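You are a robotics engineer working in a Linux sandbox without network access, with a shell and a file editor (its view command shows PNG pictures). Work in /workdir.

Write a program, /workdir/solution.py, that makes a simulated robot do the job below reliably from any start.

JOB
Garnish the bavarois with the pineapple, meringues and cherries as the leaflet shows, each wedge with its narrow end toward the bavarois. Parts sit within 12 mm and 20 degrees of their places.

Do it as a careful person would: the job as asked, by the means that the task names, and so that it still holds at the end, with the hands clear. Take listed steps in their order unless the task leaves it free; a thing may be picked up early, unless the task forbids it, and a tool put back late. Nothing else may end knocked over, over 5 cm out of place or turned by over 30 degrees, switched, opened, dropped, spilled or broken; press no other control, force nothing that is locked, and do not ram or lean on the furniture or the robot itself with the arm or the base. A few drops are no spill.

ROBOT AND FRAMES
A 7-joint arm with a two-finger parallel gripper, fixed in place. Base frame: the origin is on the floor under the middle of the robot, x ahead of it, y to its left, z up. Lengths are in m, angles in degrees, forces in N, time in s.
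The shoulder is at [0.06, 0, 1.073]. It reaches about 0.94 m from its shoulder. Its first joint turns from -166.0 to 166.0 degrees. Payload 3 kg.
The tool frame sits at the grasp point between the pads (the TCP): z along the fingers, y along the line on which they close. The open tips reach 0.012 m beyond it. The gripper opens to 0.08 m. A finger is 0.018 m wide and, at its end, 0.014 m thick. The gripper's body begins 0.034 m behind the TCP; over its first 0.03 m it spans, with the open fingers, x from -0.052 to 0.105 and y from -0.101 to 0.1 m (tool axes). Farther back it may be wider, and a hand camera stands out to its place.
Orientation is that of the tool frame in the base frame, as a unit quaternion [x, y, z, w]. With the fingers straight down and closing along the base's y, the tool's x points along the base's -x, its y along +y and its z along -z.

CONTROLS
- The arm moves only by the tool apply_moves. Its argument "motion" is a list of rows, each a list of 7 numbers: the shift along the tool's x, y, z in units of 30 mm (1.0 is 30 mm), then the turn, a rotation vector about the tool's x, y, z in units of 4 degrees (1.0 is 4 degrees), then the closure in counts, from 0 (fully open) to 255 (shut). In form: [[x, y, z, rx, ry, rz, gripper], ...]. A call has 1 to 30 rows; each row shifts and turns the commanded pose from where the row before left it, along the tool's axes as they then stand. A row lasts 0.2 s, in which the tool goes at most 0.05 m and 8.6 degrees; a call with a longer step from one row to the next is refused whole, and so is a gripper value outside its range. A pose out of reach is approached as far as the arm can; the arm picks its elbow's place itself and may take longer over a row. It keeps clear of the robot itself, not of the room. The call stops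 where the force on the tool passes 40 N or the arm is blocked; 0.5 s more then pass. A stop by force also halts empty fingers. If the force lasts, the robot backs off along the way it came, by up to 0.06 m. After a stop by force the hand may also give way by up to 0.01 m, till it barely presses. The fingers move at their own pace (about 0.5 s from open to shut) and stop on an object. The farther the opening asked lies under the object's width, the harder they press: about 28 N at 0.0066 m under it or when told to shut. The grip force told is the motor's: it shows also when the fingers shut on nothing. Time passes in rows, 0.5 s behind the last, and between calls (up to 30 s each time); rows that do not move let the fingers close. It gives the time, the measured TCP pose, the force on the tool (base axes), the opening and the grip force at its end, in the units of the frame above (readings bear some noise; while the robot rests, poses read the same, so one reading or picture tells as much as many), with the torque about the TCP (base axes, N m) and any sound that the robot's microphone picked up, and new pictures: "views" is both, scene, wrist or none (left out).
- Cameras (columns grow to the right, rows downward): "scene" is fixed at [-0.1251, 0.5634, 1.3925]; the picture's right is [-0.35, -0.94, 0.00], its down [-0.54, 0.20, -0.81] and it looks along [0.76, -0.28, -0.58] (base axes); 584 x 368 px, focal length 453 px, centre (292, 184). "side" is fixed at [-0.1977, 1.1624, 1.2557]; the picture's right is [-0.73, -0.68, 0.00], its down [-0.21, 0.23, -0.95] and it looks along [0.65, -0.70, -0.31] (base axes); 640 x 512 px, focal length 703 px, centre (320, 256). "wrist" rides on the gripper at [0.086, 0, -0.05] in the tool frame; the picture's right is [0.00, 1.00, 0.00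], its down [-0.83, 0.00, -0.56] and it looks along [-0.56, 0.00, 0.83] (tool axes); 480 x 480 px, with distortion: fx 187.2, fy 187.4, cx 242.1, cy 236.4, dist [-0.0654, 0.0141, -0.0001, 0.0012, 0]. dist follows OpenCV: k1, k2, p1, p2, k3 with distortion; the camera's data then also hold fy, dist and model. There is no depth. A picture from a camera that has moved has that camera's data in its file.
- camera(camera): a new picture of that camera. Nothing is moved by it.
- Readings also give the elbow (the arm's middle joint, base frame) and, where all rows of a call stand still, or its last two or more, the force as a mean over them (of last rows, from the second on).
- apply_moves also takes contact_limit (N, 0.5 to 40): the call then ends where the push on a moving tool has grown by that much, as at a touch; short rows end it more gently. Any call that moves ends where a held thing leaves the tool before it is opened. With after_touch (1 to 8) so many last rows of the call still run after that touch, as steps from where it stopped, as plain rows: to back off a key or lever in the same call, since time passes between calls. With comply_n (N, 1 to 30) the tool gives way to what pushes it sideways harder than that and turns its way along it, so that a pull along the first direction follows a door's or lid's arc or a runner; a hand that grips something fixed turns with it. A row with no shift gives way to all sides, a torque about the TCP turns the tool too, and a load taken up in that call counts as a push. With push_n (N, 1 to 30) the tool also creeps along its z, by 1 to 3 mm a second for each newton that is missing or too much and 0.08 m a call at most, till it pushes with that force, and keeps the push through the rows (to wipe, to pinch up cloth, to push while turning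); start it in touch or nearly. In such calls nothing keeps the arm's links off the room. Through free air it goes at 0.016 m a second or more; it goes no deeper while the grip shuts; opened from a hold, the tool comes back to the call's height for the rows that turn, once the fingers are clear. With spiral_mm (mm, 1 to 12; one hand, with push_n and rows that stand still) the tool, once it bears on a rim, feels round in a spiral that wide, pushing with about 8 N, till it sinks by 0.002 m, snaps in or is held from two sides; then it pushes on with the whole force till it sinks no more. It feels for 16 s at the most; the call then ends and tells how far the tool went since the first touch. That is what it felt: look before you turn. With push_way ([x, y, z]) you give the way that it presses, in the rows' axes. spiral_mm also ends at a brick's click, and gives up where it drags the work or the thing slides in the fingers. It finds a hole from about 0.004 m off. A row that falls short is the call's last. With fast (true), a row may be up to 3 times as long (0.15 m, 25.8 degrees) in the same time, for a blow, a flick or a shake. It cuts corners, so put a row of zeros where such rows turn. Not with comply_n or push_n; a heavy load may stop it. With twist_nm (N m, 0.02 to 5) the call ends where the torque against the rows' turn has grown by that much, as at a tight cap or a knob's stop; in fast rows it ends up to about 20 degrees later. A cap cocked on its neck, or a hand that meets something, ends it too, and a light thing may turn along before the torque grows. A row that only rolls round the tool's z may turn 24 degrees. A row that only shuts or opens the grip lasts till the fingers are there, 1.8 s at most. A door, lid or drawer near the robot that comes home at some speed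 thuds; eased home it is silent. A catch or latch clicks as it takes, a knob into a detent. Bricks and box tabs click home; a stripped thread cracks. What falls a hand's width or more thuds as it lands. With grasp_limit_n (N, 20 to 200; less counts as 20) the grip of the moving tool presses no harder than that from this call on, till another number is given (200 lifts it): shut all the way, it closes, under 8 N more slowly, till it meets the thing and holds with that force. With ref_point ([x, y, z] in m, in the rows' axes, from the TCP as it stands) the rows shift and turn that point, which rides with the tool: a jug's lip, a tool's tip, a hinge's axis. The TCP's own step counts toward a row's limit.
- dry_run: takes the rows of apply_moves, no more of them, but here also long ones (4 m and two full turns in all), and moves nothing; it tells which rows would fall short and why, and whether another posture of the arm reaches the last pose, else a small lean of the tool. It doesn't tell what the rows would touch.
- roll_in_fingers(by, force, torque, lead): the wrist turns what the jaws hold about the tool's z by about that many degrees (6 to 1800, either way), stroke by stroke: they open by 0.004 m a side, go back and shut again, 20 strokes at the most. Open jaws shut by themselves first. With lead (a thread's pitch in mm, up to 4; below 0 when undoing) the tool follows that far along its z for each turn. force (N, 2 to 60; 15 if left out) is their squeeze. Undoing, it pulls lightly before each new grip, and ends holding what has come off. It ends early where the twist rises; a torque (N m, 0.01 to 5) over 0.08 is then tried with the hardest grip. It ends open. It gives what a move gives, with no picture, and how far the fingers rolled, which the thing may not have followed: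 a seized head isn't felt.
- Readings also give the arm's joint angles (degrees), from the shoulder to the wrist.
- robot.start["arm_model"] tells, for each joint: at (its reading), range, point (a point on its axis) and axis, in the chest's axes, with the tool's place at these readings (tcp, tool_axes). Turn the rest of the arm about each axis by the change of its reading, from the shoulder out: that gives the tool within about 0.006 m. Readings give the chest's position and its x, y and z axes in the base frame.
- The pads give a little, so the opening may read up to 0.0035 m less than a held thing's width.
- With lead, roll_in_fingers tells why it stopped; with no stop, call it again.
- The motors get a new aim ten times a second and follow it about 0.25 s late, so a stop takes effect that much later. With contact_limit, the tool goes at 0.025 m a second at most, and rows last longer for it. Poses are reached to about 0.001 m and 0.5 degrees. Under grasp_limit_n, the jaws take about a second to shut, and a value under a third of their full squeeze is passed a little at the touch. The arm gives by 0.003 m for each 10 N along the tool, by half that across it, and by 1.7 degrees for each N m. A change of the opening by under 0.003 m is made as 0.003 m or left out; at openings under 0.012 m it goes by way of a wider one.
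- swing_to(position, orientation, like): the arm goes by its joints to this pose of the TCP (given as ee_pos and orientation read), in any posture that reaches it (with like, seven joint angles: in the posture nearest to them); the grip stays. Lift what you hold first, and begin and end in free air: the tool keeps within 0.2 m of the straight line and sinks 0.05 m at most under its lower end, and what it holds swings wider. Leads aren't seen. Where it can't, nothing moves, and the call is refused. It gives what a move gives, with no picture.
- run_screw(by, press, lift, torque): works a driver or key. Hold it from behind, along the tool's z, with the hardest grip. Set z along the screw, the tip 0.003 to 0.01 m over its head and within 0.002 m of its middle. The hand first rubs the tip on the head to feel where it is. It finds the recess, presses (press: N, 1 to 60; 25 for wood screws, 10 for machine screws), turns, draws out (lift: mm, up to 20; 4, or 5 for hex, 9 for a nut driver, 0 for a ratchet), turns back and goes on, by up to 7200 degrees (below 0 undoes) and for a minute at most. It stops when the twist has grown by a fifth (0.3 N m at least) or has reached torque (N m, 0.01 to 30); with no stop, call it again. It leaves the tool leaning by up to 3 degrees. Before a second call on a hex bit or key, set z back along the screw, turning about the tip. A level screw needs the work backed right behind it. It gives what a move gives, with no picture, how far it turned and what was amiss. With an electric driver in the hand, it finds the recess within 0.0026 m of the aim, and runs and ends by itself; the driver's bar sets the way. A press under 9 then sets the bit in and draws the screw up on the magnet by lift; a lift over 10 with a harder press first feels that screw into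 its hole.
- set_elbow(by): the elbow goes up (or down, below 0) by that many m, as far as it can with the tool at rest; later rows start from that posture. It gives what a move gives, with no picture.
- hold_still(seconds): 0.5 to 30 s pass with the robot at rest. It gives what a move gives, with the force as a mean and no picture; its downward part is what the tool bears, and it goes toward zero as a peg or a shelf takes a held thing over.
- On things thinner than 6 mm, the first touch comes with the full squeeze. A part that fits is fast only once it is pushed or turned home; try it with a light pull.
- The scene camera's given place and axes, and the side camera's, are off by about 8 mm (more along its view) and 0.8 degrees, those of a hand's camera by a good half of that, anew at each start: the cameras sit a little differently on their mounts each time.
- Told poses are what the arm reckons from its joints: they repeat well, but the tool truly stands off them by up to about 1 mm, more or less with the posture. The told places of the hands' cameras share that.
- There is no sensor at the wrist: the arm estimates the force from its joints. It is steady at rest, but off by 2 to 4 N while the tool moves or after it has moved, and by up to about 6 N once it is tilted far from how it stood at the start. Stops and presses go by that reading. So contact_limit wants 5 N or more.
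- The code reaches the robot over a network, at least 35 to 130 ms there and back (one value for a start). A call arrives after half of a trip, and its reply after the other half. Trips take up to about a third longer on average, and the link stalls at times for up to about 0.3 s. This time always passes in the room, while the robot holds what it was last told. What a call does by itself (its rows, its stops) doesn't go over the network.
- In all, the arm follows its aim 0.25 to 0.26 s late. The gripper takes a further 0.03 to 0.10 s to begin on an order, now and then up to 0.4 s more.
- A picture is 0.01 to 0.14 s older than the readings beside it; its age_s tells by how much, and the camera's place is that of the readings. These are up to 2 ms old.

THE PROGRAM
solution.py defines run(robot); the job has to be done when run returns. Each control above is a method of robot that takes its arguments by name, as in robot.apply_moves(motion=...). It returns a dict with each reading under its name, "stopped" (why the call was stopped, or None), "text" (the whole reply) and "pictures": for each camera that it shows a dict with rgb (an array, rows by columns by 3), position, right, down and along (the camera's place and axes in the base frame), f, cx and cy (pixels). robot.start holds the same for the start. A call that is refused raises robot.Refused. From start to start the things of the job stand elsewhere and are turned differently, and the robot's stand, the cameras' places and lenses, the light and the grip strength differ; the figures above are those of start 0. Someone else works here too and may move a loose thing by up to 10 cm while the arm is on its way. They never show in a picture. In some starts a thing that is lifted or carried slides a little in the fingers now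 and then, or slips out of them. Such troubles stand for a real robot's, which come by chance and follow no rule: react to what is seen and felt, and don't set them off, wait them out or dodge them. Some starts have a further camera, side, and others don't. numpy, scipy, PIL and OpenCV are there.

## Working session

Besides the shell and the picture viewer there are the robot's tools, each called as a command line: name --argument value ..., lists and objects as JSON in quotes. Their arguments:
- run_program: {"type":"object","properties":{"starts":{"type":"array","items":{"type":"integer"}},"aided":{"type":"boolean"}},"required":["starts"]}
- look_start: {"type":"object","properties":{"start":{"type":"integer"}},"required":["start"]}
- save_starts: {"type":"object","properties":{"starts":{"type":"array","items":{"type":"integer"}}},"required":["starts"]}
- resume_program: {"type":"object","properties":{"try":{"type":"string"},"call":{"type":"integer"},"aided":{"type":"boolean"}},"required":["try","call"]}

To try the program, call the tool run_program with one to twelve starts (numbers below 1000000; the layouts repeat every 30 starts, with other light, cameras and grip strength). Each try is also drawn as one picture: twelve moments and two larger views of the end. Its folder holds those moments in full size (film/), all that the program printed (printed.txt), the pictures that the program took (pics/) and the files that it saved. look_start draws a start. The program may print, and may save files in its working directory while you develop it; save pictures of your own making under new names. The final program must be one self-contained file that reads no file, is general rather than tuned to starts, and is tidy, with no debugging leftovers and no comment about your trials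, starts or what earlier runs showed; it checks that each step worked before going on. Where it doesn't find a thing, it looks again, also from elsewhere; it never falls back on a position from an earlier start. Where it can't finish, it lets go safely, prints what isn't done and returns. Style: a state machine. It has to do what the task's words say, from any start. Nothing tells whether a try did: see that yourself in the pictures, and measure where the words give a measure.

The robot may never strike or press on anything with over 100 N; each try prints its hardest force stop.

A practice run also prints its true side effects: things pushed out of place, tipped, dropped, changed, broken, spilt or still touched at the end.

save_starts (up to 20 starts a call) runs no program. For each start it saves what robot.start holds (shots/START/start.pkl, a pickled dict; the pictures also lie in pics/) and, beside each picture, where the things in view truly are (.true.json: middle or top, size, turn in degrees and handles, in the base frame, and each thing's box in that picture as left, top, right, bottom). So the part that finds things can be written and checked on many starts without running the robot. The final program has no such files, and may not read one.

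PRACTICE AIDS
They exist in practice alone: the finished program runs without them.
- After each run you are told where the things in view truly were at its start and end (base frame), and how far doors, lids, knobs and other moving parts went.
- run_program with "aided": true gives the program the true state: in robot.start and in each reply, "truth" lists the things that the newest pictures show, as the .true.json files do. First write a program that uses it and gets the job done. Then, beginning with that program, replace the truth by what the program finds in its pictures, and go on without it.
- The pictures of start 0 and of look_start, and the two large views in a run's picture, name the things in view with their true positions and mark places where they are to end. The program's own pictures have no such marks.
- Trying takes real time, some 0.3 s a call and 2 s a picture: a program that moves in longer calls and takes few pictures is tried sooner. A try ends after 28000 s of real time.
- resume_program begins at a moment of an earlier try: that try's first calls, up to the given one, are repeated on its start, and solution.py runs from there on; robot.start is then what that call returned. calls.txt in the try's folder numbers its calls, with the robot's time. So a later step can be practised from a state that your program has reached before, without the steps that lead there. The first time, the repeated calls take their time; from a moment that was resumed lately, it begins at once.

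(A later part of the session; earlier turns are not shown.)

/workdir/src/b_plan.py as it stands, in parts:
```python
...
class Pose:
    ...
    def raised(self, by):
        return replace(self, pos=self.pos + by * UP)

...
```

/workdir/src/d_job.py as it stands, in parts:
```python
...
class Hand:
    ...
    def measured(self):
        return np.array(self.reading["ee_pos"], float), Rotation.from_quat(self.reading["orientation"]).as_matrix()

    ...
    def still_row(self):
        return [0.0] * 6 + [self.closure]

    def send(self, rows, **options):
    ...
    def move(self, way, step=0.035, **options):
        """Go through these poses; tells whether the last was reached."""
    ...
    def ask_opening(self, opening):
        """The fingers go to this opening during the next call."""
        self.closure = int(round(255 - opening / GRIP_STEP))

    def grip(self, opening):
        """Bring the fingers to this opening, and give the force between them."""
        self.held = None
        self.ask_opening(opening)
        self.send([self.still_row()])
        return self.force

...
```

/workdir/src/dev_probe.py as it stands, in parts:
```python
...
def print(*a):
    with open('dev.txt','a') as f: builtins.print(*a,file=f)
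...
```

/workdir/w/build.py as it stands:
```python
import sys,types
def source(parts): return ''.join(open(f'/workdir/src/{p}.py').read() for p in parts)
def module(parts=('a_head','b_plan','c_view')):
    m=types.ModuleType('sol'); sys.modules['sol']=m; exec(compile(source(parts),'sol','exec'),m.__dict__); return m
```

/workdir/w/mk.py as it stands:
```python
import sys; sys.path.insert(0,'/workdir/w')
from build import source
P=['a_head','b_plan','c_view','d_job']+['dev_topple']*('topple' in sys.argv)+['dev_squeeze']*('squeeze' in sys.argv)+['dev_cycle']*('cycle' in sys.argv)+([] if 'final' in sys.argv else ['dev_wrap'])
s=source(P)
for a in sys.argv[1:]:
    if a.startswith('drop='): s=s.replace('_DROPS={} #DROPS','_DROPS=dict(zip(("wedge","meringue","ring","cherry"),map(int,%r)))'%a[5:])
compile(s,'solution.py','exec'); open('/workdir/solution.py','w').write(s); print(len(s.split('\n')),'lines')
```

```bash
cd /workdir; python3 - <<'E'
import glob
for f in sorted(glob.glob('runs/041*/cyc.txt')):
    for blk in open(f).read().split('PART ')[1:]:
        L=blk.strip().split('\n'); R=[l.split() for l in L[1:]]
        bad=[i for i,r in enumerate(R) if (float(r[4])<float(r[1])-0.8) or (float(r[7])<float(r[1])-0.8) or r[9]=='S' or 1.4<float(r[3])<4]
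        if bad:
            i=bad[0]; near=sorted([r for r in R[:i] if abs(float(r[1])-float(R[i][1]))<0.35],key=lambda r:float(r[1]))[:4]
            print(f[9:-8],L[0][:5],'n',len(bad),'| first:',i,' '.join(R[i]),'| alike before:',' '.join('%s:%s/%s'%(r[1][:4],r[4],r[5]) for r in near))
E
```

```text
start27 cherr n 1 | first: 0 A 16.94 21.9 1.4 12.2 31.6 1.0 16.6 0.1 S | alike before: 
start27 cherr n 1 | first: 0 B 17.57 22.6 1.0 16.3 3.8 1.1 17.3 0.0 S | alike before: 
start27 cherr n 1 | first: 4 B 17.57 23.0 1.3 12.5 28.2 1.0 17.6 0.1 S | alike before: 17.5:18.6/6.3 17.5:18.2/8.1 17.8:18.2/7.9
start27 cherr n 1 | first: 1 B 16.94 22.1 1.2 16.2 6.2 1.0 17.3 0.1 S | alike before: 16.9:17.9/6.4
start27 merin n 1 | first: 3 B 26.98 32.2 1.5 26.7 0.0 1.1 26.7 0.2 - | alike before: 26.6:26.9/2.1 26.9:27.2/1.1 27.2:27.4/0.9
start27 merin n 2 | first: 0 B 27.29 32.6 1.5 26.6 8.1 1.0 26.6 8.0 - | alike before: 
start27 merin n 2 | first: 0 A 26.67 31.8 1.7 27.0 0.0 1.0 27.0 0.0 - | alike before: 
start27 ring  n 1 | first: 2 B 48.31 53.6 1.0 48.2 0.1 1.0 48.2 0.1 S | alike before: 
start27 wedge n 6 | first: 1 B 21.96 27.2 1.5 24.2 14.4 1.1 24.2 14.6 - | alike before: 
start27 wedge n 2 | first: 14 A 22.90 27.8 1.5 24.5 14.2 1.0 24.5 14.1 - | alike before: 22.5:24.2/14.7 22.5:24.3/16.1 22.5:24.5/15.0 23.2:24.5/13.7
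start27 wedge n 9 | first: 4 B 22.27 27.4 1.7 24.2 14.5 1.0 24.2 14.0 - | alike before: 22.2:23.8/15.7 22.5:24.0/11.9
start27 wedge n 10 | first: 3 A 22.27 27.5 1.5 24.2 17.6 1.1 24.2 17.8 - | alike before: 22.2:24.2/15.5
start4 cherr n 1 | first: 0 B 17.57 23.0 1.5 17.1 0.2 1.2 17.1 0.1 S | alike before: 
start4 cherr n 2 | first: 1 B 16.94 22.1 1.7 17.1 2.8 1.1 17.1 2.9 S | alike before: 17.2:18.2/4.3
start4 cherr n 1 | first: 3 A 17.88 23.5 1.1 17.9 0.7 1.1 17.9 0.1 S | alike before: 17.5:18.5/4.6
start4 cherr n 2 | first: 6 B 17.25 22.1 1.5 18.2 4.7 1.1 18.2 4.3 - | alike before: 16.9:17.6/8.1 16.9:17.9/5.6 16.9:18.2/4.9 17.5:18.5/3.4
start4 merin n 1 | first: 11 A 26.67 31.6 1.2 26.9 0.0 1.2 26.9 0.1 S | alike before: 26.9:27.4/2.9 26.9:27.4/3.1 26.9:26.6/8.1 26.9:27.4/2.8
start4 merin n 1 | first: 15 B 26.67 31.9 1.5 26.9 0.1 1.1 26.9 0.1 - | alike before: 26.6:26.9/0.1 26.6:26.9/0.0 26.6:26.9/0.1 26.6:26.9/0.0
start4 merin n 1 | first: 6 B 27.29 31.9 1.5 26.9 0.0 1.1 26.9 0.1 - | alike before: 26.9:26.9/0.6 26.9:26.9/0.0 27.2:26.9/0.5 27.2:26.9/0.0
start4 merin n 1 | first: 6 B 26.67 31.9 1.4 25.8 7.0 1.1 25.8 6.4 - | alike before: 26.6:26.9/1.9 26.9:27.2/1.1 26.9:27.4/0.4 26.9:27.4/0.0
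start4 ring  n 2 | first: 22 B 49.88 54.9 1.4 50.4 2.5 1.1 51.0 4.7 S | alike before: 49.5:50.7/6.5 49.5:50.7/4.9 49.5:50.7/5.7 49.8:51.0/5.1
start4 wedge n 1 | first: 21 B 23.22 28.6 1.5 24.9 10.2 1.1 24.9 10.7 - | alike before: 22.9:24.4/8.6 22.9:24.4/8.8 22.9:24.6/9.6 22.9:24.9/9.4
start4 wedge n 1 | first: 12 B 23.22 28.6 1.5 24.9 10.0 1.1 24.9 9.5 - | alike before: 22.9:24.4/9.8 22.9:24.6/8.6 23.2:24.6/6.9 23.2:24.6/10.6
start4 wedge n 4 | first: 1 B 23.53 29.1 1.5 21.0 30.3 1.2 21.0 30.3 S | alike before: 
```

```bash
cd /workdir; cat > w/trial.py <<'E'
import sys
s=open('/workdir/src/dev_cycle.py').read(); s=s[:s.index('#TRIAL')]+'#TRIAL\n'+sys.stdin.read(); open('/workdir/src/dev_cycle.py','w').write(s)
E
python3 w/trial.py <<'E'
def TRIAL(h,R,pick,n,f,rng):
    c0=h.reading['clock']; o=[]
    if n<2:
        h.ask_opening((0,0.0235)[n]); h.send([h.still_row()],grasp_limit_n=20); o+=['limit','%.1fs'%(h.reading['clock']-c0),f(h.reading)]
    else:
        h.grip(0.032); c0=h.reading['clock']
        r=R.roll_in_fingers(by=(-6,-40)[n-2],force=(4,6)[n-2],lead=-1.0); o+=['roll','%.1fs'%(r['clock']-c0),f(r),str(np.round(1000*(r['ee_pos']-pick.pos),1))]
        o.append(repr([l for l in r['text'].split('\n') if l.split(':')[0] not in R.start and not l.startswith(('joints allow','mean force','stops so far'))]))
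        o.append(f(R.hold_still(seconds=1))); h.reading=r; h.aim_pos,h.aim_axes=h.measured(); h.ask_opening(r['opening'])
        return ' '.join(o)
    h.move([pick.raised(0.03)],0.012); o.append(f(h.reading)); o.append(f(R.hold_still(seconds=8)))
    h.move([pick.raised(0.001)],0.008); h.ask_opening(0.042); h.send([h.still_row()],grasp_limit_n=200)
    return ' '.join(o)
E
python3 w/mk.py cycle
```

```text
1554 lines
```

run_program --starts '[3026,29]' --aided true

```text
start 3026: the program ran to its end; ended at 127 s after 58 calls; force stops 0; side effects: garnish meringue0 broken; garnish meringue2 broken; garnish meringue3 broken; picture: runs/048_start3026/film.png
truly, at the start (base frame, m): pineapple ring middle [0.002, 0.584, 0.751], turned -17.0 degrees; pineapple wedge middle [0.002, 0.428, 0.752], turned 3.0 degrees; meringue middle [0.654, 0.603, 0.757], turned 10.0 degrees; cocktail cherry middle [0.674, 0.486, 0.753], turned 10.0 degrees; pineapple wedge middle [-0.085, 0.454, 0.752], turned 83.0 degrees; meringue middle [0.565, 0.588, 0.757], turned 10.0 degrees; cocktail cherry middle [0.585, 0.471, 0.753], turned 10.0 degrees; pineapple wedge middle [0.023, 0.497, 0.752], turned -172.0 degrees; meringue middle [0.664, 0.542, 0.757], turned 10.0 degrees; cocktail cherry middle [0.683, 0.434, 0.753], turned 10.0 degrees; pineapple wedge middle [-0.064, 0.523, 0.752], turned -77.0 degrees; meringue middle [0.576, 0.527, 0.757], turned 10.0 degrees; cocktail cherry middle [0.594, 0.419, 0.753], turned 10.0 degrees
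truly, at the end (base frame, m): pineapple ring middle [0.002, 0.584, 0.751], turned -17.0 degrees; pineapple wedge middle [0.002, 0.428, 0.752], turned 3.0 degrees; meringue middle [0.657, 0.61, 0.757], turned 8.0 degrees; cocktail cherry middle [0.674, 0.493, 0.753], turned 8.0 degrees; pineapple wedge middle [-0.085, 0.454, 0.752], turned 83.0 degrees; meringue middle [0.567, 0.597, 0.757], turned 8.0 degrees; cocktail cherry middle [0.585, 0.479, 0.753], turned 9.0 degrees; pineapple wedge middle [0.023, 0.497, 0.752], turned -172.0 degrees; meringue middle [0.667, 0.548, 0.757], turned 14.0 degrees; cocktail cherry middle [0.682, 0.441, 0.753], turned 8.0 degrees; pineapple wedge middle [-0.064, 0.523, 0.752], turned -77.0 degrees; meringue middle [0.575, 0.535, 0.757], turned 48.0 degrees; cocktail cherry middle [0.593, 0.427, 0.753], turned 9.0 degrees; bavarois middle [0.315, 0.518, 0.779], turned 0.0 degrees; baking tray middle [0.624, 0.521, 0.746], turned 8.0 degrees; baking tray middle [-0.02, 0.513, 0.746], turned -17.0 degrees
M0 lean 30 limit 1.4s 23.2/14.7 20.6/15.5 19.7/15.7
M2 lean 15 roll 4.6s 34.2/0.0 [-0.4 -1.3  0.3] ['fingers rolled: -6.0', 'strokes: 1'] 34.2/0.1
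M3 lean 12 roll 6.1s 31.5/0.3 [-0.2  0.8  0.4] ['fingers rolled: -40.0', 'strokes: 1'] 31.7/0.5

start 29: the program ran to its end; ended at 116 s after 56 calls; force stops 0; side effects: garnish meringue0 broken; garnish meringue2 broken; garnish meringue3 broken; picture: runs/048_start29/film.png
truly, at the start (base frame, m): pineapple ring middle [0.417, 0.478, 0.751], turned -35.0 degrees; pineapple wedge middle [0.366, 0.329, 0.752], turned -15.0 degrees; meringue middle [0.887, 0.057, 0.757], turned -40.0 degrees; cocktail cherry middle [0.811, -0.034, 0.753], turned -40.0 degrees; pineapple wedge middle [0.293, 0.382, 0.752], turned 65.0 degrees; meringue middle [0.818, 0.115, 0.757], turned -40.0 degrees; cocktail cherry middle [0.742, 0.024, 0.753], turned -40.0 degrees; pineapple wedge middle [0.408, 0.388, 0.752], turned 170.0 degrees; meringue middle [0.848, 0.01, 0.757], turned -40.0 degrees; cocktail cherry middle [0.777, -0.075, 0.753], turned -40.0 degrees; pineapple wedge middle [0.335, 0.44, 0.752], turned -95.0 degrees; meringue middle [0.778, 0.067, 0.757], turned -40.0 degrees; cocktail cherry middle [0.708, -0.017, 0.753], turned -40.0 degrees; baking tray middle [0.373, 0.417, 0.746], turned -35.0 degrees
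truly, at the end (base frame, m): pineapple ring middle [0.417, 0.478, 0.751], turned -35.0 degrees; pineapple wedge middle [0.366, 0.329, 0.752], turned -15.0 degrees; meringue middle [0.891, 0.06, 0.757], turned -39.0 degrees; cocktail cherry middle [0.816, -0.032, 0.753], turned -40.0 degrees; pineapple wedge middle [0.293, 0.382, 0.752], turned 65.0 degrees; meringue middle [0.823, 0.116, 0.757], turned -40.0 degrees; cocktail cherry middle [0.747, 0.025, 0.753], turned -41.0 degrees; pineapple wedge middle [0.408, 0.388, 0.752], turned 170.0 degrees; meringue middle [0.852, 0.012, 0.757], turned -31.0 degrees; cocktail cherry middle [0.782, -0.073, 0.753], turned -40.0 degrees; pineapple wedge middle [0.335, 0.44, 0.752], turned -95.0 degrees; meringue middle [0.781, 0.07, 0.757], turned 0.0 degrees; cocktail cherry middle [0.712, -0.016, 0.753], turned -41.0 degrees; bavarois middle [0.589, 0.214, 0.779], turned -45.0 degrees; baking tray middle [0.804, 0.022, 0.746], turned -40.0 degrees; baking tray middle [0.373, 0.417, 0.746], turned -35.0 degrees
M0 lean 30 limit 1.4s 23.6/16.6 19.3/18.8 18.1/17.5
M2 lean 12 roll 4.9s 28.6/0.1 [ 0.5  0.6 -0.1] ['fingers rolled: -6.0', 'strokes: 1'] 28.6/0.1
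M3 lean 12 roll 5.9s 33.3/0.1 [0.1 0.2 0.4] ['fingers rolled: -40.0', 'strokes: 1'] 33.3/0.0
```

```bash
cd /workdir && cat src/dev_cycle.py && cat w/trial.py && cat w/mk.py && grep -n "def \|^class " src/d_job.py
```

```text
def _cycles(self):
    rng=np.random.default_rng(); h=self.hand; W=self.world; R=self.robot; K=MERINGUE
    f=lambda r:'%.1f/%.1f%s'%(r['opening']*1000,r['grasp_force'],'S' if r['stopped'] else '')
    T0=[t for t in R.start['truth'] if _NAMES.get(t['name']) is K]
    tray=min(W.trays,key=lambda t:min(level_distance(t.pos,p.pos) for p in W.parts if p.kind is CHERRY))
    for part in [p for p in W.parts if p.kind is K]:
        opts=grasp_options(W,part,part); opts={w:o for w,o in opts.items() if w[0]>=10}
        if not opts: continue
        pick=min(opts.values(),key=first)[1]; O=open_width(K); h.ask_opening(O)
        self.travel(pick.raised(0.04),O); R.hold_still(seconds=2.0)
        T=[t for t in R.camera(camera='wrist')['truth'] if _NAMES.get(t['name']) is K]
        t=min(T,key=lambda t:level_distance(np.array(t['centre']),part.pos))
        if level_distance(np.array(t['centre']),part.pos)>0.004: continue
        n=int(np.argmin([level_distance(np.array(q['centre']),part.pos) for q in T0])) if len(T0)==4 else -1
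        h.move([pick],0.006)
        print('M%d'%n,'lean %d'%pick.lean,TRIAL(h,R,pick,n,f,rng))
        h.grip(O); h.move([h.pose.raised(0.04)],0.015)
    return State.FINISH
Job.choose=_cycles
Job.report=lambda s:''
#TRIAL
def TRIAL(h,R,pick,n,f,rng):
    c0=h.reading['clock']; o=[]
    if n<2:
        h.ask_opening((0,0.0235)[n]); h.send([h.still_row()],grasp_limit_n=20); o+=['limit','%.1fs'%(h.reading['clock']-c0),f(h.reading)]
    else:
        h.grip(0.032); c0=h.reading['clock']
        r=R.roll_in_fingers(by=(-6,-40)[n-2],force=(4,6)[n-2],lead=-1.0); o+=['roll','%.1fs'%(r['clock']-c0),f(r),str(np.round(1000*(r['ee_pos']-pick.pos),1))]
        o.append(repr([l for l in r['text'].split('\n') if l.split(':')[0] not in R.start and not l.startswith(('joints allow','mean force','stops so far'))]))
        o.append(f(R.hold_still(seconds=1))); h.reading=r; h.aim_pos,h.aim_axes=h.measured(); h.ask_opening(r['opening'])
        return ' '.join(o)
    h.move([pick.raised(0.03)],0.012); o.append(f(h.reading)); o.append(f(R.hold_still(seconds=8)))
    h.move([pick.raised(0.001)],0.008); h.ask_opening(0.042); h.send([h.still_row()],grasp_limit_n=200)
    return ' '.join(o)
import sys
s=open('/workdir/src/dev_cycle.py').read(); s=s[:s.index('#TRIAL')]+'#TRIAL\n'+sys.stdin.read(); open('/workdir/src/dev_cycle.py','w').write(s)
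import sys; sys.path.insert(0,'/workdir/w')
from build import source
P=['a_head','b_plan','c_view','d_job']+['dev_topple']*('topple' in sys.argv)+['dev_squeeze']*('squeeze' in sys.argv)+['dev_cycle']*('cycle' in sys.argv)+([] if 'final' in sys.argv else ['dev_wrap'])
s=source(P)
for a in sys.argv[1:]:
    if a.startswith('drop='): s=s.replace('_DROPS={} #DROPS','_DROPS=dict(zip(("wedge","meringue","ring","cherry"),map(int,%r)))'%a[5:])
compile(s,'solution.py','exec'); open('/workdir/solution.py','w').write(s); print(len(s.split('\n')),'lines')
12:class Hand:
15:    def __init__(self, robot):
22:    def measured(self):
26:    def pose(self):
32:    def opening(self):
36:    def force(self):
41:    def twist(self):
46:    def wound_up(self):
50:    def still_row(self):
53:    def send(self, rows, **options):
64:    def move(self, way, step=0.035, **options):
79:    def raise_elbow(self):
82:    def unwind(self, goal):
89:    def lower(self, goal):
97:    def ask_opening(self, opening):
101:    def grip(self, opening):
108:    def pinch(self, width):
123:    def squeeze(self, part):
131:    def take(self, part):
137:    def look(self):
146:class State(Enum):
169:class Job:
172:    def __init__(self, robot):
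180:    def run(self):
193:    def report(self):
202:    def travel(self, goal, opening):
211:    def stand_back(self, target, turn=0.0):
217:    def look_from_afar(self, target, turn=0.0):
222:    def look_down_at(self, target, height):
230:    def survey(self, target, height):
235:    def sight_part(self, slack, turn_slack):
240:    def aim_at(self, part):
250:    def find_plate(self):
265:    def locate_leaflet(self):
273:    def measure_plate(self):
290:    def find_trays(self):
308:    def choose(self):
318:    def search(self):
336:    def approach(self):
347:    def align(self):
361:    def grasp(self):
372:    def carry(self):
376:    def place(self):
384:    def inspect(self):
403:    def recover(self):
412:    def let_go(self):
422:    def finish(self):
431:def run(robot):
```

```bash
cd /workdir && sed -n 1,260p src/d_job.py
```

```text
# --------------------------------------------------------------------------
# Driving the robot
# --------------------------------------------------------------------------

TOUCH = 6.0                     # N on the tool that end a careful move
FAINT_GRIP, LIGHT_GRIP, FIRM_GRIP = 0.4, 1.0, 5.0       # N between the pads
GRIP_STEP = MAX_OPENING / 255


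class Hand:
    """Moves the tool through Poses, works the grip and takes the hand camera's pictures."""

    def __init__(self, robot):
        self.robot, self.reading = robot, robot.start
        self.closure = 0
        self.held = None            # the kind of part in the fingers
        self.mount = np.zeros(6)
        self.aim_pos, self.aim_axes = self.measured()

    def measured(self):
        return np.array(self.reading["ee_pos"], float), Rotation.from_quat(self.reading["orientation"]).as_matrix()

    @property
    def pose(self):
        _, y, z = self.aim_axes.T
        heading = bearing(y) + 90.0
        return Pose(self.aim_pos, heading, np.degrees(np.arctan2(z @ unit(heading), -z[2])))

    @property
    def opening(self):
        return self.reading["opening"]

    @property
    def force(self):
        """Between the pads."""
        return self.reading["grasp_force"]

    @property
    def twist(self):
        """How far the upper arm is turned about its length; 0 with the elbow straight up."""
        return abs(self.reading["joint angles"][2])

    @property
    def wound_up(self):
        """Whether the upper arm or the forearm is turned so far that the joints would soon run out."""
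        return self.twist > 75.0 or abs(self.reading["joint angles"][4]) > 135.0

    def still_row(self):
        return [0.0] * 6 + [self.closure]

    def send(self, rows, **options):
        for start in range(0, len(rows), 30):
            self.reading = self.robot.apply_moves(motion=rows[start:start + 30], **options)
            stopped, slack = self.reading["stopped"], self.force < LIGHT_GRIP
            if self.held and ("left the tool" in str(stopped) or (slack and self.held.squeeze_to)):
                self.held = None
            if stopped or "out of reach" in self.reading["text"]:
                self.aim_pos, self.aim_axes = self.measured()
                return False
        return True

    def move(self, way, step=0.035, **options):
        """Go through these poses; tells whether the last was reached."""
        rows, pos, axes = [], self.aim_pos, self.aim_axes
        for start, goal in zip([self.pose] + way, way):
            for pose in interpolate(start, goal, step, 7.0):
                turn = Rotation.from_matrix(axes.T @ pose.axes).as_rotvec(degrees=True)
                rows.append([*map(float, axes.T @ (pose.pos - pos) / 0.03), *map(float, turn / 4.0), self.closure])
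                pos, axes = pose.pos, pose.axes
        if not self.send(rows + [self.still_row()], **options):
            return False
        true_pos, true_axes = self.measured()
        miss, skew = np.linalg.norm(true_pos - pos), np.degrees(Rotation.from_matrix(true_axes.T @ axes).magnitude())
        self.aim_pos, self.aim_axes = (true_pos, true_axes) if miss > 0.0015 or skew > 0.8 else (pos, axes)
        return miss < 0.004 and skew < 2.5

    def raise_elbow(self):
        self.reading = self.robot.set_elbow(by=0.2)

    def unwind(self, goal):
        """Swing to this pose with the arm straightened. The tool swings wide, so the pose has to be high up."""
        like = [float(bearing(goal.pos - SHOULDER)), 0.0, 0.0, 120.0, 0.0, 50.0, 0.0]
        self.reading = self.robot.swing_to(position=goal.pos.tolist(), like=like,
                                           orientation=Rotation.from_matrix(goal.axes).as_quat().tolist())
        self.aim_pos, self.aim_axes = self.measured()

    def lower(self, goal):
        """Go down gently; tells whether the goal was reached. The force is an estimate, so a touch is checked once."""
        for _ in range(2):
            self.move([goal], 0.004, contact_limit=TOUCH)
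            if np.linalg.norm(self.measured()[0] - goal.pos) < 0.0025:
                return True
        return False

    def ask_opening(self, opening):
        """The fingers go to this opening during the next call."""
        self.closure = int(round(255 - opening / GRIP_STEP))

    def grip(self, opening):
        """Bring the fingers to this opening, and give the force between them."""
        self.held = None
        self.ask_opening(opening)
        self.send([self.still_row()])
        return self.force

    def pinch(self, width):
        """Close till the pads just bear, and give a part that is barely touched or caught askew time to settle.

        So small a step is only made by way of a wider opening.
        """
        opening, widest = width, width + 0.0005
        for _ in range(20):
            self.grip(opening + 0.005)
            force = self.grip(opening)
            if force > LIGHT_GRIP and self.opening < widest:
                return True
            if force < FAINT_GRIP:
                opening -= GRIP_STEP
        return False

    def squeeze(self, part):
        """Close on a soft part; one that lies askew between the pads is wider, and is squeezed no more for that."""
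        kind = part.kind
        excess = np.ptp(part.placed(kind.hull) @ self.aim_axes[:, 1]) - kind.width
        if excess > 0.002 and self.grip(kind.squeeze_to + excess) > FIRM_GRIP:
            return True
        return self.grip(kind.squeeze_to) > LIGHT_GRIP

    def take(self, part):
        kind = part.kind
        bears = self.squeeze(part) if kind.squeeze_to else self.pinch(kind.width)
        self.held = kind if bears and self.opening < kind.width + 0.005 else None
        return bool(self.held)

    def look(self):
        picture = self.robot.camera(camera="wrist")["pictures"]
        return wrist_view({**self.reading, "pictures": picture}, self.mount)


# --------------------------------------------------------------------------
# The job
# --------------------------------------------------------------------------

class State(Enum):
    FIND_PLATE = auto()
    MEASURE_PLATE = auto()
    FIND_TRAYS = auto()
    CHOOSE = auto()
    SEARCH = auto()
    APPROACH = auto()
    ALIGN = auto()
    GRASP = auto()
    CARRY = auto()
    PLACE = auto()
    INSPECT = auto()
    RECOVER = auto()
    FINISH = auto()
    DONE = auto()


MAX_VISITS = {State.FIND_PLATE: 3, State.FIND_TRAYS: 3, State.SEARCH: 12, State.APPROACH: 60,
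              State.GRASP: 30, State.RECOVER: 15, State.INSPECT: 60}
SAFE_Z = 1.08                   # over everything on the table
CLOSE_VIEW, TRAY_VIEW, PLATE_VIEW = 0.16, 0.20, 0.27    # camera heights


class Job:
    """Each state is a method of the same name that gives the next state."""

    def __init__(self, robot):
        self.robot, self.hand, self.world = robot, Hand(robot), World()
        self.visits = Counter()
        self.kind = None            # of the step in hand
        self.transfer = None
        self.searched = set()       # kinds that were searched for in vain since one of them was last moved
        self.overview = None

    def run(self):
        state = State.FIND_PLATE
        while state is not State.DONE:
            self.visits[state] += 1
            if self.visits[state] > MAX_VISITS.get(state, np.inf):
                state = State.FINISH
            try:
                state = getattr(self, state.name.lower())()
            except self.robot.Refused as refusal:
                print(f"The robot refused a call: {refusal}")
                state = State.DONE if state is State.FINISH else State.FINISH
        print(self.report())

    def report(self):
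        if self.world.plate is None:
            return "Not done: the bavarois was not found."
        undone = [f"{len(places)} of {kind.count} ({kind.name})" for kind in STEPS
                  if (places := self.world.open_places(kind))]
        return "Not done; still to be placed: " + ", ".join(undone) + "." if undone else "The bavarois is garnished."

    # ---- Moving and looking

    def travel(self, goal, opening):
        """Go to this pose clear of everything, with the arm kept from winding up; tells whether that worked."""
        hand = self.hand
        if hand.twist > 25.0:
            hand.raise_elbow()
        if hand.wound_up and not hand.held:
            hand.unwind(self.stand_back(self.world.plate.pos))
        return hand.move(route(self.world, hand.pose, goal, opening))

    def stand_back(self, target, turn=0.0):
        """Go high up, short of this point; gives the pose aimed at."""
        goal = facing_back(at_height(target, SAFE_Z) - 0.16 * unit(bearing(target - SHOULDER)), turn)
        self.hand.move([self.hand.pose.at(max(SAFE_Z, self.hand.pose.pos[2])), goal])
        return goal

    def look_from_afar(self, target, turn=0.0):
        self.hand.ask_opening(MAX_OPENING)
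        self.stand_back(target, turn)
        return self.hand.look()

    def look_down_at(self, target, height):
        """The picture from over this point, or None if the camera can't get there."""
        pose = vantage(self.world, self.hand.pose, at_height(target, TRAY_Z), height, self.hand.opening)
        if pose is None:
            return None
        self.travel(pose, self.hand.opening)
        return self.hand.look()

    def survey(self, target, height):
        """Look from over this point, and give the parts that are seen."""
        view = self.look_down_at(target, height)
        return observe(self.world, view) if view else []

    def sight_part(self, slack, turn_slack):
        """Look, and give the part of the transfer as far as is known now, if that is about where it was."""
        observe(self.world, self.hand.look())
        return next((part for part in self.world.parts if part.matches(self.transfer.part, slack, turn_slack)), None)

    def aim_at(self, part):
        """Shift the grasp along with a better measure of its part; tells whether it is still free."""
        old, pick = self.transfer.part, self.transfer.pick
        turn = line_angle(part.yaw - old.yaw) if part.directed else 0.0
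        pick = Pose(pick.pos + part.pos - old.pos, pick.heading + turn, pick.lean)
        self.transfer = replace(self.transfer, part=part, pick=pick)
        return np.isfinite(grasp_cost(self.world, pick, part.kind, part))

    # ---- Getting to know the table

    def find_plate(self):
        seen = [find_plate(View(picture), SHOULDER, 0.95) for picture in self.robot.start["pictures"].values()]
        guesses = [middle for score, middle in sorted(seen, key=first, reverse=True) if score > PLATE_SCORE]
        for guess in guesses + [SHOULDER + 0.6 * unit(a) for a in (0.0, 45.0, 90.0, -45.0, -90.0)]:
            view = self.look_from_afar(guess)
            score, middle = find_plate(view, guess, 0.3)
            if score > PLATE_SCORE and level_distance(middle, guess) > 0.08:
                view = self.look_from_afar(middle)
                score, middle = find_plate(view, middle, 0.08)
            if score > PLATE_SCORE:
                self.world.plate, self.overview = Site(middle), view
```

```bash
cd /workdir && sed -n 260,440p src/d_job.py; grep -n "MERINGUE *=\|WEDGE *=\|RING *=\|CHERRY *=\|def open_width" -A4 src/a_head.py src/b_plan.py | head -60
```

```text
                self.world.plate, self.overview = Site(middle), view
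                self.locate_leaflet()
                return State.MEASURE_PLATE
        return State.FINISH

    def locate_leaflet(self):
        for turn in (0.0, 40.0, -40.0):
            view = self.look_from_afar(self.world.plate.pos, turn) if turn else self.overview
            score, site = find_leaflet(view, self.world.plate)
            if score > LEAFLET_SCORE:
                self.world.leaflet = site
                return

    def measure_plate(self):
        """See the hollows from all sides, which also tells how the hand's camera truly sits."""
        sightings = []
        for turn, z in ((-80.0, 0.90), (0.0, 0.93), (90.0, 0.88), (180.0, 0.91)):
            self.travel(facing_back(at_height(self.world.plate.pos, z), turn), MAX_OPENING)
            view = self.hand.look()
            hollows = find_hollows(view, self.world.plate.pos)
            if hollows:
                sightings.append((view, *hollows))
        if len(sightings) >= 3:
            mount, site, misfit = calibrate(sightings)
            if misfit < 1.0:
                self.hand.mount, self.world.plate = mount, site
                self.overview.mounted(mount)
                return State.FIND_TRAYS
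        return State.FIND_PLATE

    def find_trays(self):
        """Each tray is looked for where the overview shows most of its garnishes."""
        world = self.world
        for hint in tray_hints(world, self.overview):
            if len(world.trays) == 2 or any(level_distance(hint, tray.pos) < 0.16 for tray in world.trays):
                continue
            view = self.look_down_at(hint, TRAY_VIEW + 0.04)
            score, tray = find_tray(view, hint) if view else (0.0, None)
            if score > TRAY_SCORE:
                world.trays.append(tray)
                self.survey(tray.pos, TRAY_VIEW)
        if len(world.trays) == 2:
            return State.CHOOSE
        self.overview = self.look_from_afar(world.plate.pos, 50.0 * (-1) ** self.visits[State.FIND_TRAYS])
        return State.FIND_TRAYS

    # ---- Garnishing

    def choose(self):
        """Take up the first step that is open and can be gone on with."""
        for kind in filter(self.world.open_places, STEPS):
            self.kind, self.transfer = kind, plan_transfer(self.world, kind)
            if kind not in self.searched and (self.world.missing(kind) > 0 or not self.transfer):
                return State.SEARCH
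            if self.transfer:
                return State.APPROACH
        return State.FINISH

    def search(self):
        """Look for a part that is missing or can't be taken: where it was last, on plate and trays, then all round."""
        world, kind, middle = self.world, self.kind, self.world.plate.pos
        traces = [part.pos for part in reversed(world.traces) if part.kind is kind][:3]
        near = [(pos, height) for height in (TRAY_VIEW, CLOSE_VIEW) for pos in traces]
        trays = [(tray.pos, TRAY_VIEW) for tray in world.trays]
        sides = [(middle + 0.12 * unit(a), CLOSE_VIEW) for a in world.plate.yaw + np.arange(22.5, 360.0, 90.0)]
        table = [(middle + r * unit(a), PLATE_VIEW) for r in (0.25, 0.45) for a in np.arange(0.0, 360.0, 45.0)]
        for target, height in near + [(middle, PLATE_VIEW)] + trays + sides + table:
            if level_distance(target, SHOULDER) > STAND_RADIUS:
                for part in self.survey(target, height):
                    if part.kind is kind and on_table(part):    # or on the floor beyond its edge
                        self.survey(part.pos, CLOSE_VIEW)
            if world.missing(kind) <= 0 and (not world.open_places(kind) or plan_transfer(world, kind)):
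                return State.CHOOSE
        self.searched.add(kind)
        return State.CHOOSE

    def approach(self):
        opening = open_width(self.kind)
        self.hand.ask_opening(opening)
        if not self.travel(overlook(self.transfer.pick, HOVER), opening):
            return State.RECOVER
        part = self.sight_part(0.006, 10.0)
        if part is None or part not in self.world.loose_parts(self.kind) or not self.aim_at(part):
            self.world.balks.append(self.transfer.pick)
            return State.CHOOSE
        return State.ALIGN

    def align(self):
        """From just over the part, check that it still lies where the last look showed it."""
        if not self.hand.move([overlook(self.transfer.pick, self.kind.height + 0.004)], 0.015):
            return State.RECOVER
        before = self.transfer.part
        part = self.sight_part(0.004, 6.0)
        if part is not None:
            part.pos = (part.pos + before.pos) / 2
            if self.aim_at(part):
                return State.GRASP
        self.world.balks.append(self.transfer.pick)
        self.hand.move([self.hand.pose.raised(0.03)], 0.015)
        return State.CHOOSE

    def grasp(self):
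        hand, pick = self.hand, self.transfer.pick
        if not (hand.lower(pick) and hand.take(self.transfer.part)):
            return State.RECOVER
        self.world.parts.remove(self.transfer.part)
        self.searched.discard(self.kind)
        for rise in (0.006, 0.025):
            if not (hand.move([pick.raised(rise)], 0.012) and hand.held and hand.force > FAINT_GRIP):
                return State.RECOVER
        return State.CARRY

    def carry(self):
        arrived = self.travel(self.transfer.put.raised(0.025), self.kind.width)
        return State.PLACE if arrived and self.hand.held else State.RECOVER

    def place(self):
        hand, put = self.hand, self.transfer.put
        hand.lower(put.raised(0.0015))
        hand.grip(open_width(self.kind))
        self.world.parts.append(replace(self.transfer.place, fall=self.transfer.part.fall))     # till it is seen
        hand.move([hand.pose.raised(0.04)], 0.015)
        return State.INSPECT

    def inspect(self):
        """Check where the plate stands and that the part is seen in its place; after the last one, that all are."""
        world, place = self.world, self.transfer.place
        if level_distance(place.pos, world.plate.pos) > PLATE_RADIUS:
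            self.survey(place.pos, TRAY_VIEW)
            return State.CHOOSE
        view = self.look_down_at(world.plate.pos, PLATE_VIEW) or self.hand.look()
        score, middle = find_plate(view, world.plate.pos, 0.15)
        if score > PLATE_SCORE and level_distance(middle, world.plate.pos) > 0.009:
            hollows = find_hollows(view, middle)
            world.plate = hollows[0] if hollows else Site(middle, world.plate.yaw)
            return State.INSPECT
        shown = observe(world, view)
        places = [place] if any(map(world.open_places, STEPS)) else sum(map(world.places, STEPS), [])
        for place in places:
            if not any(map(place.matches, shown)):
                shown += self.survey(place.pos, TRAY_VIEW)
        return State.CHOOSE

    def recover(self):
        """After a stop, a failed grip or a slip: set down what is still held, rise and look again."""
        self.let_go()
        world, here = self.world, self.hand.pose.pos
        world.balks.append(self.transfer.pick)
        world.traces.append(Part(self.kind, at_height(here, world.floor_under(here))))
        self.survey(here, TRAY_VIEW)
        return State.CHOOSE

    def let_go(self):
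        hand = self.hand
        if hand.held:
            pick = self.transfer.pick
            if level_distance(hand.pose.pos, pick.pos) > 0.005:
                self.travel(pick.raised(0.025), self.kind.width)
            hand.lower(pick.raised(0.001))
        hand.grip(open_width(self.kind))
        hand.move([hand.pose.raised(0.04)], 0.015)

    def finish(self):
        """Leave the hand empty and clear of everything."""
        if self.hand.held:
            self.let_go()
        if self.world.plate and self.hand.pose.pos[2] < TOP_Z + 0.1:
            self.travel(facing_back(at_height(self.world.plate.pos, TOP_Z + 0.15)), self.hand.opening)
        return State.DONE


def run(robot):
    Job(robot).run()
src/a_head.py:94:WEDGE = Kind("wedge", 4, 0.016, 0.017, 0.025, 0.021, (0.002, 0.005, 0.0095), np.array(   # x: toward the wide end
src/a_head.py-95-    [(x, side * y, z) for x, y in ((-0.011, 0.0067), (0.011, 0.0122))
src/a_head.py-96-     for side in (-1, 1) for z in (0.0, 0.016)]), falls=((104.0, 90.0), (0.0, 90.0), (180.0, 90.0)))
src/a_head.py:97:MERINGUE = Kind("meringue", 4, 0.027, 0.014, 0.028, None, (0.003, 0.0045), revolved(
src/a_head.py-98-    [(0.0095, 0.0), (0.014, 0.005), (0.013, 0.011), (0.008, 0.018), (0.0005, 0.0265)]), falls=((0.0, 128.0),))
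src/a_head.py:99:RING = Kind("ring", 1, 0.015, 0.027, 0.052, 0.0467, (0.004,), revolved(
src/a_head.py-100-    [(0.024, 0.0), (0.0265, 0.003), (0.0265, 0.011), (0.024, 0.014)]))
src/a_head.py:101:CHERRY = Kind("cherry", 4, 0.018, 0.010, 0.020, 0.0157, (0.005,), revolved(
src/a_head.py-102-    [(0.0096 * np.cos(a), 0.009 + 0.0094 * np.sin(a)) for a in np.radians(np.arange(-70, 71, 20))]))
src/a_head.py-103-STEPS = (WEDGE, MERINGUE, RING, CHERRY)
src/a_head.py-104-
src/a_head.py-105-
--
src/b_plan.py:175:def open_width(kind):
src/b_plan.py-176-    return min(kind.width + 2 * JAW_PLAY, MAX_OPENING)
src/b_plan.py-177-
src/b_plan.py-178-
src/b_plan.py-179-def grasp_pose(part, heading, lean, tip_gap, shift=0.0):
```

```bash
cd /workdir && cat w/pinches.py; ls; cat src/dev_wrap.py
```

```text
# pinches.py RUNS : the closing steps of every meringue pinch (opening/force, * = long call)
import sys,glob,pickle,numpy as np
for d in sorted(sum((glob.glob(f'/workdir/runs/{p}*') for p in sys.argv[1].split(',')),[])):
    try: L=pickle.load(open(d+'/log.pkl','rb'))
    except Exception: continue
    seqs=[];cur=None
    for i,(t,r) in enumerate(L):
        if t=='grasp':
            if cur is None: cur=[i]; seqs.append(cur)
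            else: cur.append((r['clock']-L[i-1][1]['clock'],1000*r['opening'],r['grasp_force'],r['ee_pos'][2]-L[i-1][1]['ee_pos'][2]))
        else: cur=None
    for s in seqs:
        c=[x for x in s[1:] if abs(x[3])<0.002]
        if len(c)>=2:
            print(d[14:],s[0],' '.join('%s%.1f/%.1f'%('*' if dt>4 else '+' if dt>1.4 else '',o,f) for dt,o,f,_ in c[1::2]))
pics
runs
shots
solution.py
src
src_bak_032
src_bak_037
src_bak_043
start0
w


import pickle, builtins, traceback
_NAMES={'pineapple wedge':WEDGE,'meringue':MERINGUE,'pineapple ring':RING,'cocktail cherry':CHERRY}
_TAG={'find_plate':'overview','measure_plate':'calib','find_trays':'tray','approach':'hover','align':'near','inspect':'check'}
_RNG=np.random.default_rng(); _DROPS={} #DROPS
def _p(*a):
    with open('dev.txt','a') as f: builtins.print(*a,file=f)
class _Proxy:
    def __init__(s,robot): s._r=robot; s.start=robot.start; s.Refused=robot.Refused; s.log=[('start',robot.start)]; s.tag=''; s.truth=robot.start.get('truth',[]); s.last=robot.start
    due=False
    def drop(s,kw):
        s.due=False; rows=kw['motion']; k=int(_RNG.integers(0,max(len(rows)-3,1))); c=rows[0][6]
        rows=rows[:k]+[r[:6]+[c-30] for r in rows[k:k+2]]+[[0.0]*6+[c-30],[0.0]*6+[c]]
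        r=s._r.apply_moves(motion=rows); s._r.hold_still(seconds=1.0); T=s._r.camera(camera='scene')['truth']+s._r.camera(camera='wrist')['truth']
        _p('   DROP at',r['ee_pos'],r.get('sound'),{(t['name'][-6:],*t['centre'],t['tilt']) for t in T if t['name'] in _NAMES and t['tilt']>20})
        return {**r,'stopped':'stopped: the held thing left the tool'}
    def __getattr__(s,name):
        def call(**kw):
            r=s.drop(kw) if name=='apply_moves' and s.tag=='carry' and s.due else getattr(s._r,name)(**kw)
            if name=='camera': r={**{k:v for k,v in s.last.items()},**{k:v for k,v in r.items() if v is not None}}
            else: s.last=r
            s.truth=r.get('truth',s.truth); s.log.append((s.tag,r))
            odd=[l for l in r['text'].split('\n') if l.split(':')[0] not in s.start and not l.startswith(('joints allow','mean force','stops so far'))]
            if name=='swing_to': _p('   ! swing',s.tag,r['joint angles'])
            if name not in('camera','set_elbow') and (r.get('stopped') or odd): _p('   !',s.tag,r.get('clock'),r.get('ee_pos'),r.get('ft_force'),r.get('opening'),r.get('grasp_force'),odd)
            return r
        return call
def run(robot):
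    px=_Proxy(robot); job=Job(px)
    if robot.start['clock']>5:
        job.world.traces+=[Part(k,np.array([0.0,0.0,0.0])) for k in (WEDGE,MERINGUE)]
        px.start={**robot.start,'pictures':robot.camera(camera='scene')['pictures']}
    def near(kind,pos):
        c=[t for t in px.truth if _NAMES.get(t['name']) is kind]
        return min(c,key=lambda t:np.linalg.norm(np.array(t['centre'])-pos),default=None)
    def err(part):
        t=near(part.kind,part.pos)
        if t is None: return '-'
        return '%s%s%s'%((1000*(t['centre']-part.pos)[:2]).round(1),' y%.0f'%wrap(t['yaw']-part.yaw) if part.kind is WEDGE else '',' tilt%d'%t['tilt'] if t['tilt']>4 else '')
    def wrapf(name,f):
        def g():
            px.tag=_TAG.get(name,name); n0=len(px.log)
            if name=='carry' and _DROPS.get(job.kind.name,0)>0 and _RNG.random()<0.6: _DROPS[job.kind.name]-=1; px.due=True
            nxt=f(); t=job.transfer; x=''; h=job.hand
            if name=='choose' and nxt is State.APPROACH: x='%s %s -> %s cost %.2f lean %s h %.1f turn %d %d'%(t.part.kind.name+' FALLEN %d'%t.part.yaw*t.part.fallen,t.part.pos.round(3),t.place.pos.round(3),t.cost,'%d'%t.pick.lean+'/%d'%t.put.lean*bool(t.put.lean!=t.pick.lean),1000*(t.pick.pos[2]-t.part.pos[2]),t.pick.turn,t.put.turn)
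            if name in('approach','align'): x='err '+err(t.part)
            if name in('grasp','carry'):
                th=near(job.kind,h.measured()[0])
                x='open %.1f/%.1f'%(1000*h.opening,h.reading['grasp_force'])+(' rel %s tilt %d'%((h.measured()[1].T@(th['centre']-h.measured()[0])*1000).round(1),th['tilt']) if th else '')
            if name=='inspect': x='placed '+err(t.place)
            if name=='measure_plate': x='mount %s %s'%((1000*h.mount[:3]).round(1),h.mount[3:].round(2))
            if name in('find_trays','search','inspect','recover','approach','align'): x+=' n '+''.join(str(k.count-job.world.missing(k)) for k in STEPS)
            _p('%5.0f %4d %-8s> %-8s %s'%(h.reading['clock'],n0,name[:8],nxt.name[:8].lower(),x)); return nxt
        return g
    for st in State:
        if hasattr(job,st.name.lower()): setattr(job,st.name.lower(),wrapf(st.name.lower(),getattr(job,st.name.lower())))
    try: job.run()
    finally: pickle.dump(px.log,open('log.pkl','wb'))
```

```bash
cd /workdir && ls runs | tail -32 | tr '\n' ' '; echo; d=$(ls -d runs/045*3026*); ls $d; sed -n 1,3p $d/calls.txt | cut -c1-250; python3 w/pinches.py 045 | cut -c1-200 | head -60
```

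```text
044_start2024 044_start2025 044_start2026 044_start2027 044_start2028 044_start2029 044_start2030 044_start2031 044_start2032 044_start2033 045_start3024 045_start3025 045_start3026 045_start3027 045_start3028 045_start3029 045_start40515 045_start51605 045_start62722 045_start73829 045_start84900 045_start95413 046_start3026 046_start51605 046_start62722 046_start84900 047_start22 047_start29 047_start3026 047_start5 048_start29 048_start3026 
calls.txt
film
film.png
pics
printed.txt
solution.py
1 3.6 s apply_moves
2 3.7 s camera
3 11.8 s apply_moves
```

```bash
cd /workdir && for p in runs/04[0-8]*; do [ -f $p/log.pkl ] && echo -n "${p#runs/} "; done; echo; python3 w/pinches.py 046 | cut -c1-260; cat runs/047*/printed.txt
```

```text
040_start26 040_start27 040_start29 040_start3 040_start4 040_start5 041_start27 041_start4 042_start12 042_start18 042_start27 042_start29 042_start5 042_start7 046_start3026 046_start51605 046_start62722 046_start84900 047_start22 047_start29 047_start3026 047_start5 048_start29 048_start3026 
046_start3026 92 28.2/0.1 28.2/0.1 27.0/0.0 27.0/0.1 27.0/0.0 26.6/1.4
046_start3026 118 27.7/0.4 27.7/0.2 27.7/0.1 27.7/0.0 27.4/1.0 26.6/4.9
046_start3026 143 27.8/0.3 *27.8/0.4 *28.0/0.4 28.0/0.1 27.5/0.6 +27.5/0.0 26.6/0.1 26.6/0.1 26.6/0.2 25.4/0.0 25.4/0.0 25.4/0.0 25.4/0.1 24.8/0.4 25.0/0.3 24.2/4.4
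046_start3026 188 28.0/0.1 28.0/0.1 27.0/0.0 27.0/0.0 27.0/0.1 26.6/1.1
046_start51605 86 28.1/0.1 27.4/0.8 27.8/0.6 27.8/0.1 *27.8/0.5 *27.8/0.1 27.4/2.4
046_start51605 113 28.1/0.0 27.4/0.1 27.4/0.0 27.4/0.0 26.3/1.1
046_start51605 137 28.5/0.0 27.4/0.0 27.4/0.0 27.4/0.1 26.6/1.8
046_start51605 161 27.8/0.0 27.8/0.1 27.8/0.1 26.6/0.1 26.6/0.1 26.6/0.0 26.3/2.7
046_start62722 83 27.5/0.0 27.5/0.1 27.5/0.0 26.9/0.6 26.9/0.3 *26.9/0.0 26.5/1.4
046_start62722 110 27.9/0.5 27.9/0.4 27.9/0.0 *27.9/0.2 27.5/2.0
046_start62722 134 27.5/0.2 27.5/0.1 27.5/0.1 27.2/1.2
046_start62722 157 28.2/0.0 27.5/1.0 27.9/0.1 27.5/1.5
046_start84900 84 27.8/0.1 27.8/0.0 26.6/4.7
046_start84900 104 27.8/0.0 27.8/0.0 27.8/0.0 26.6/0.1 26.6/0.0 26.6/0.0 26.2/1.1
046_start84900 131 28.2/0.0 27.2/0.0 27.2/0.1 27.2/0.0 26.6/0.5 26.6/0.0 *26.6/0.1 26.2/1.6
046_start84900 161 28.2/0.1 27.5/0.2 27.5/0.0 +27.5/0.2 26.9/1.2
M2 lean 12 ask 23.5 1.0s 25.9/6.7 25.9/6.9 25.9/6.9
M0 lean 30 ask 25.4 1.7s 26.6/3.8 26.6/2.9 26.6/3.1
M3 lean 12 ask 22.5 1.0s 25.6/12.7 25.3/11.5 25.3/12.0
M1 lean 12 ask 24.5 1.0s 26.6/6.0 26.6/6.2 26.6/6.0

M0 lean 30 ask 25.4 1.0s 26.4/5.2 26.4/6.0 26.4/5.0
M2 lean 12 ask 23.5 1.0s 24.8/9.3 24.6/8.7 24.6/8.4
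M3 lean 12 ask 22.5 0.9s 22.3/37.2 22.2/0.0S 22.2/0.1
M1 lean 12 ask 24.5 1.0s 25.6/9.0 25.6/8.6 25.6/8.4

M0 lean 30 ask 25.4 1.0s 26.6/3.1 26.6/3.7 26.6/3.5
M2 lean 15 ask 23.5 1.0s 26.2/5.9 26.2/5.8 26.2/6.7
M3 lean 12 ask 22.5 1.0s 26.1/8.7 25.9/8.3 25.9/8.7
M1 lean 15 ask 24.5 1.0s 26.6/5.7 26.6/5.7 26.6/6.2

M0 lean 25 ask 25.4 1.0s 26.2/4.4 26.2/5.1 26.2/4.8
M3 lean 12 ask 22.5 1.1s 23.1/12.2 23.4/5.8 23.4/6.2
M2 lean 12 ask 23.5 1.5s 23.1/0.2S 23.4/0.1 23.4/0.1
M1 lean 12 ask 24.5 1.5s 25.5/7.1 25.5/7.3 25.5/7.2
```

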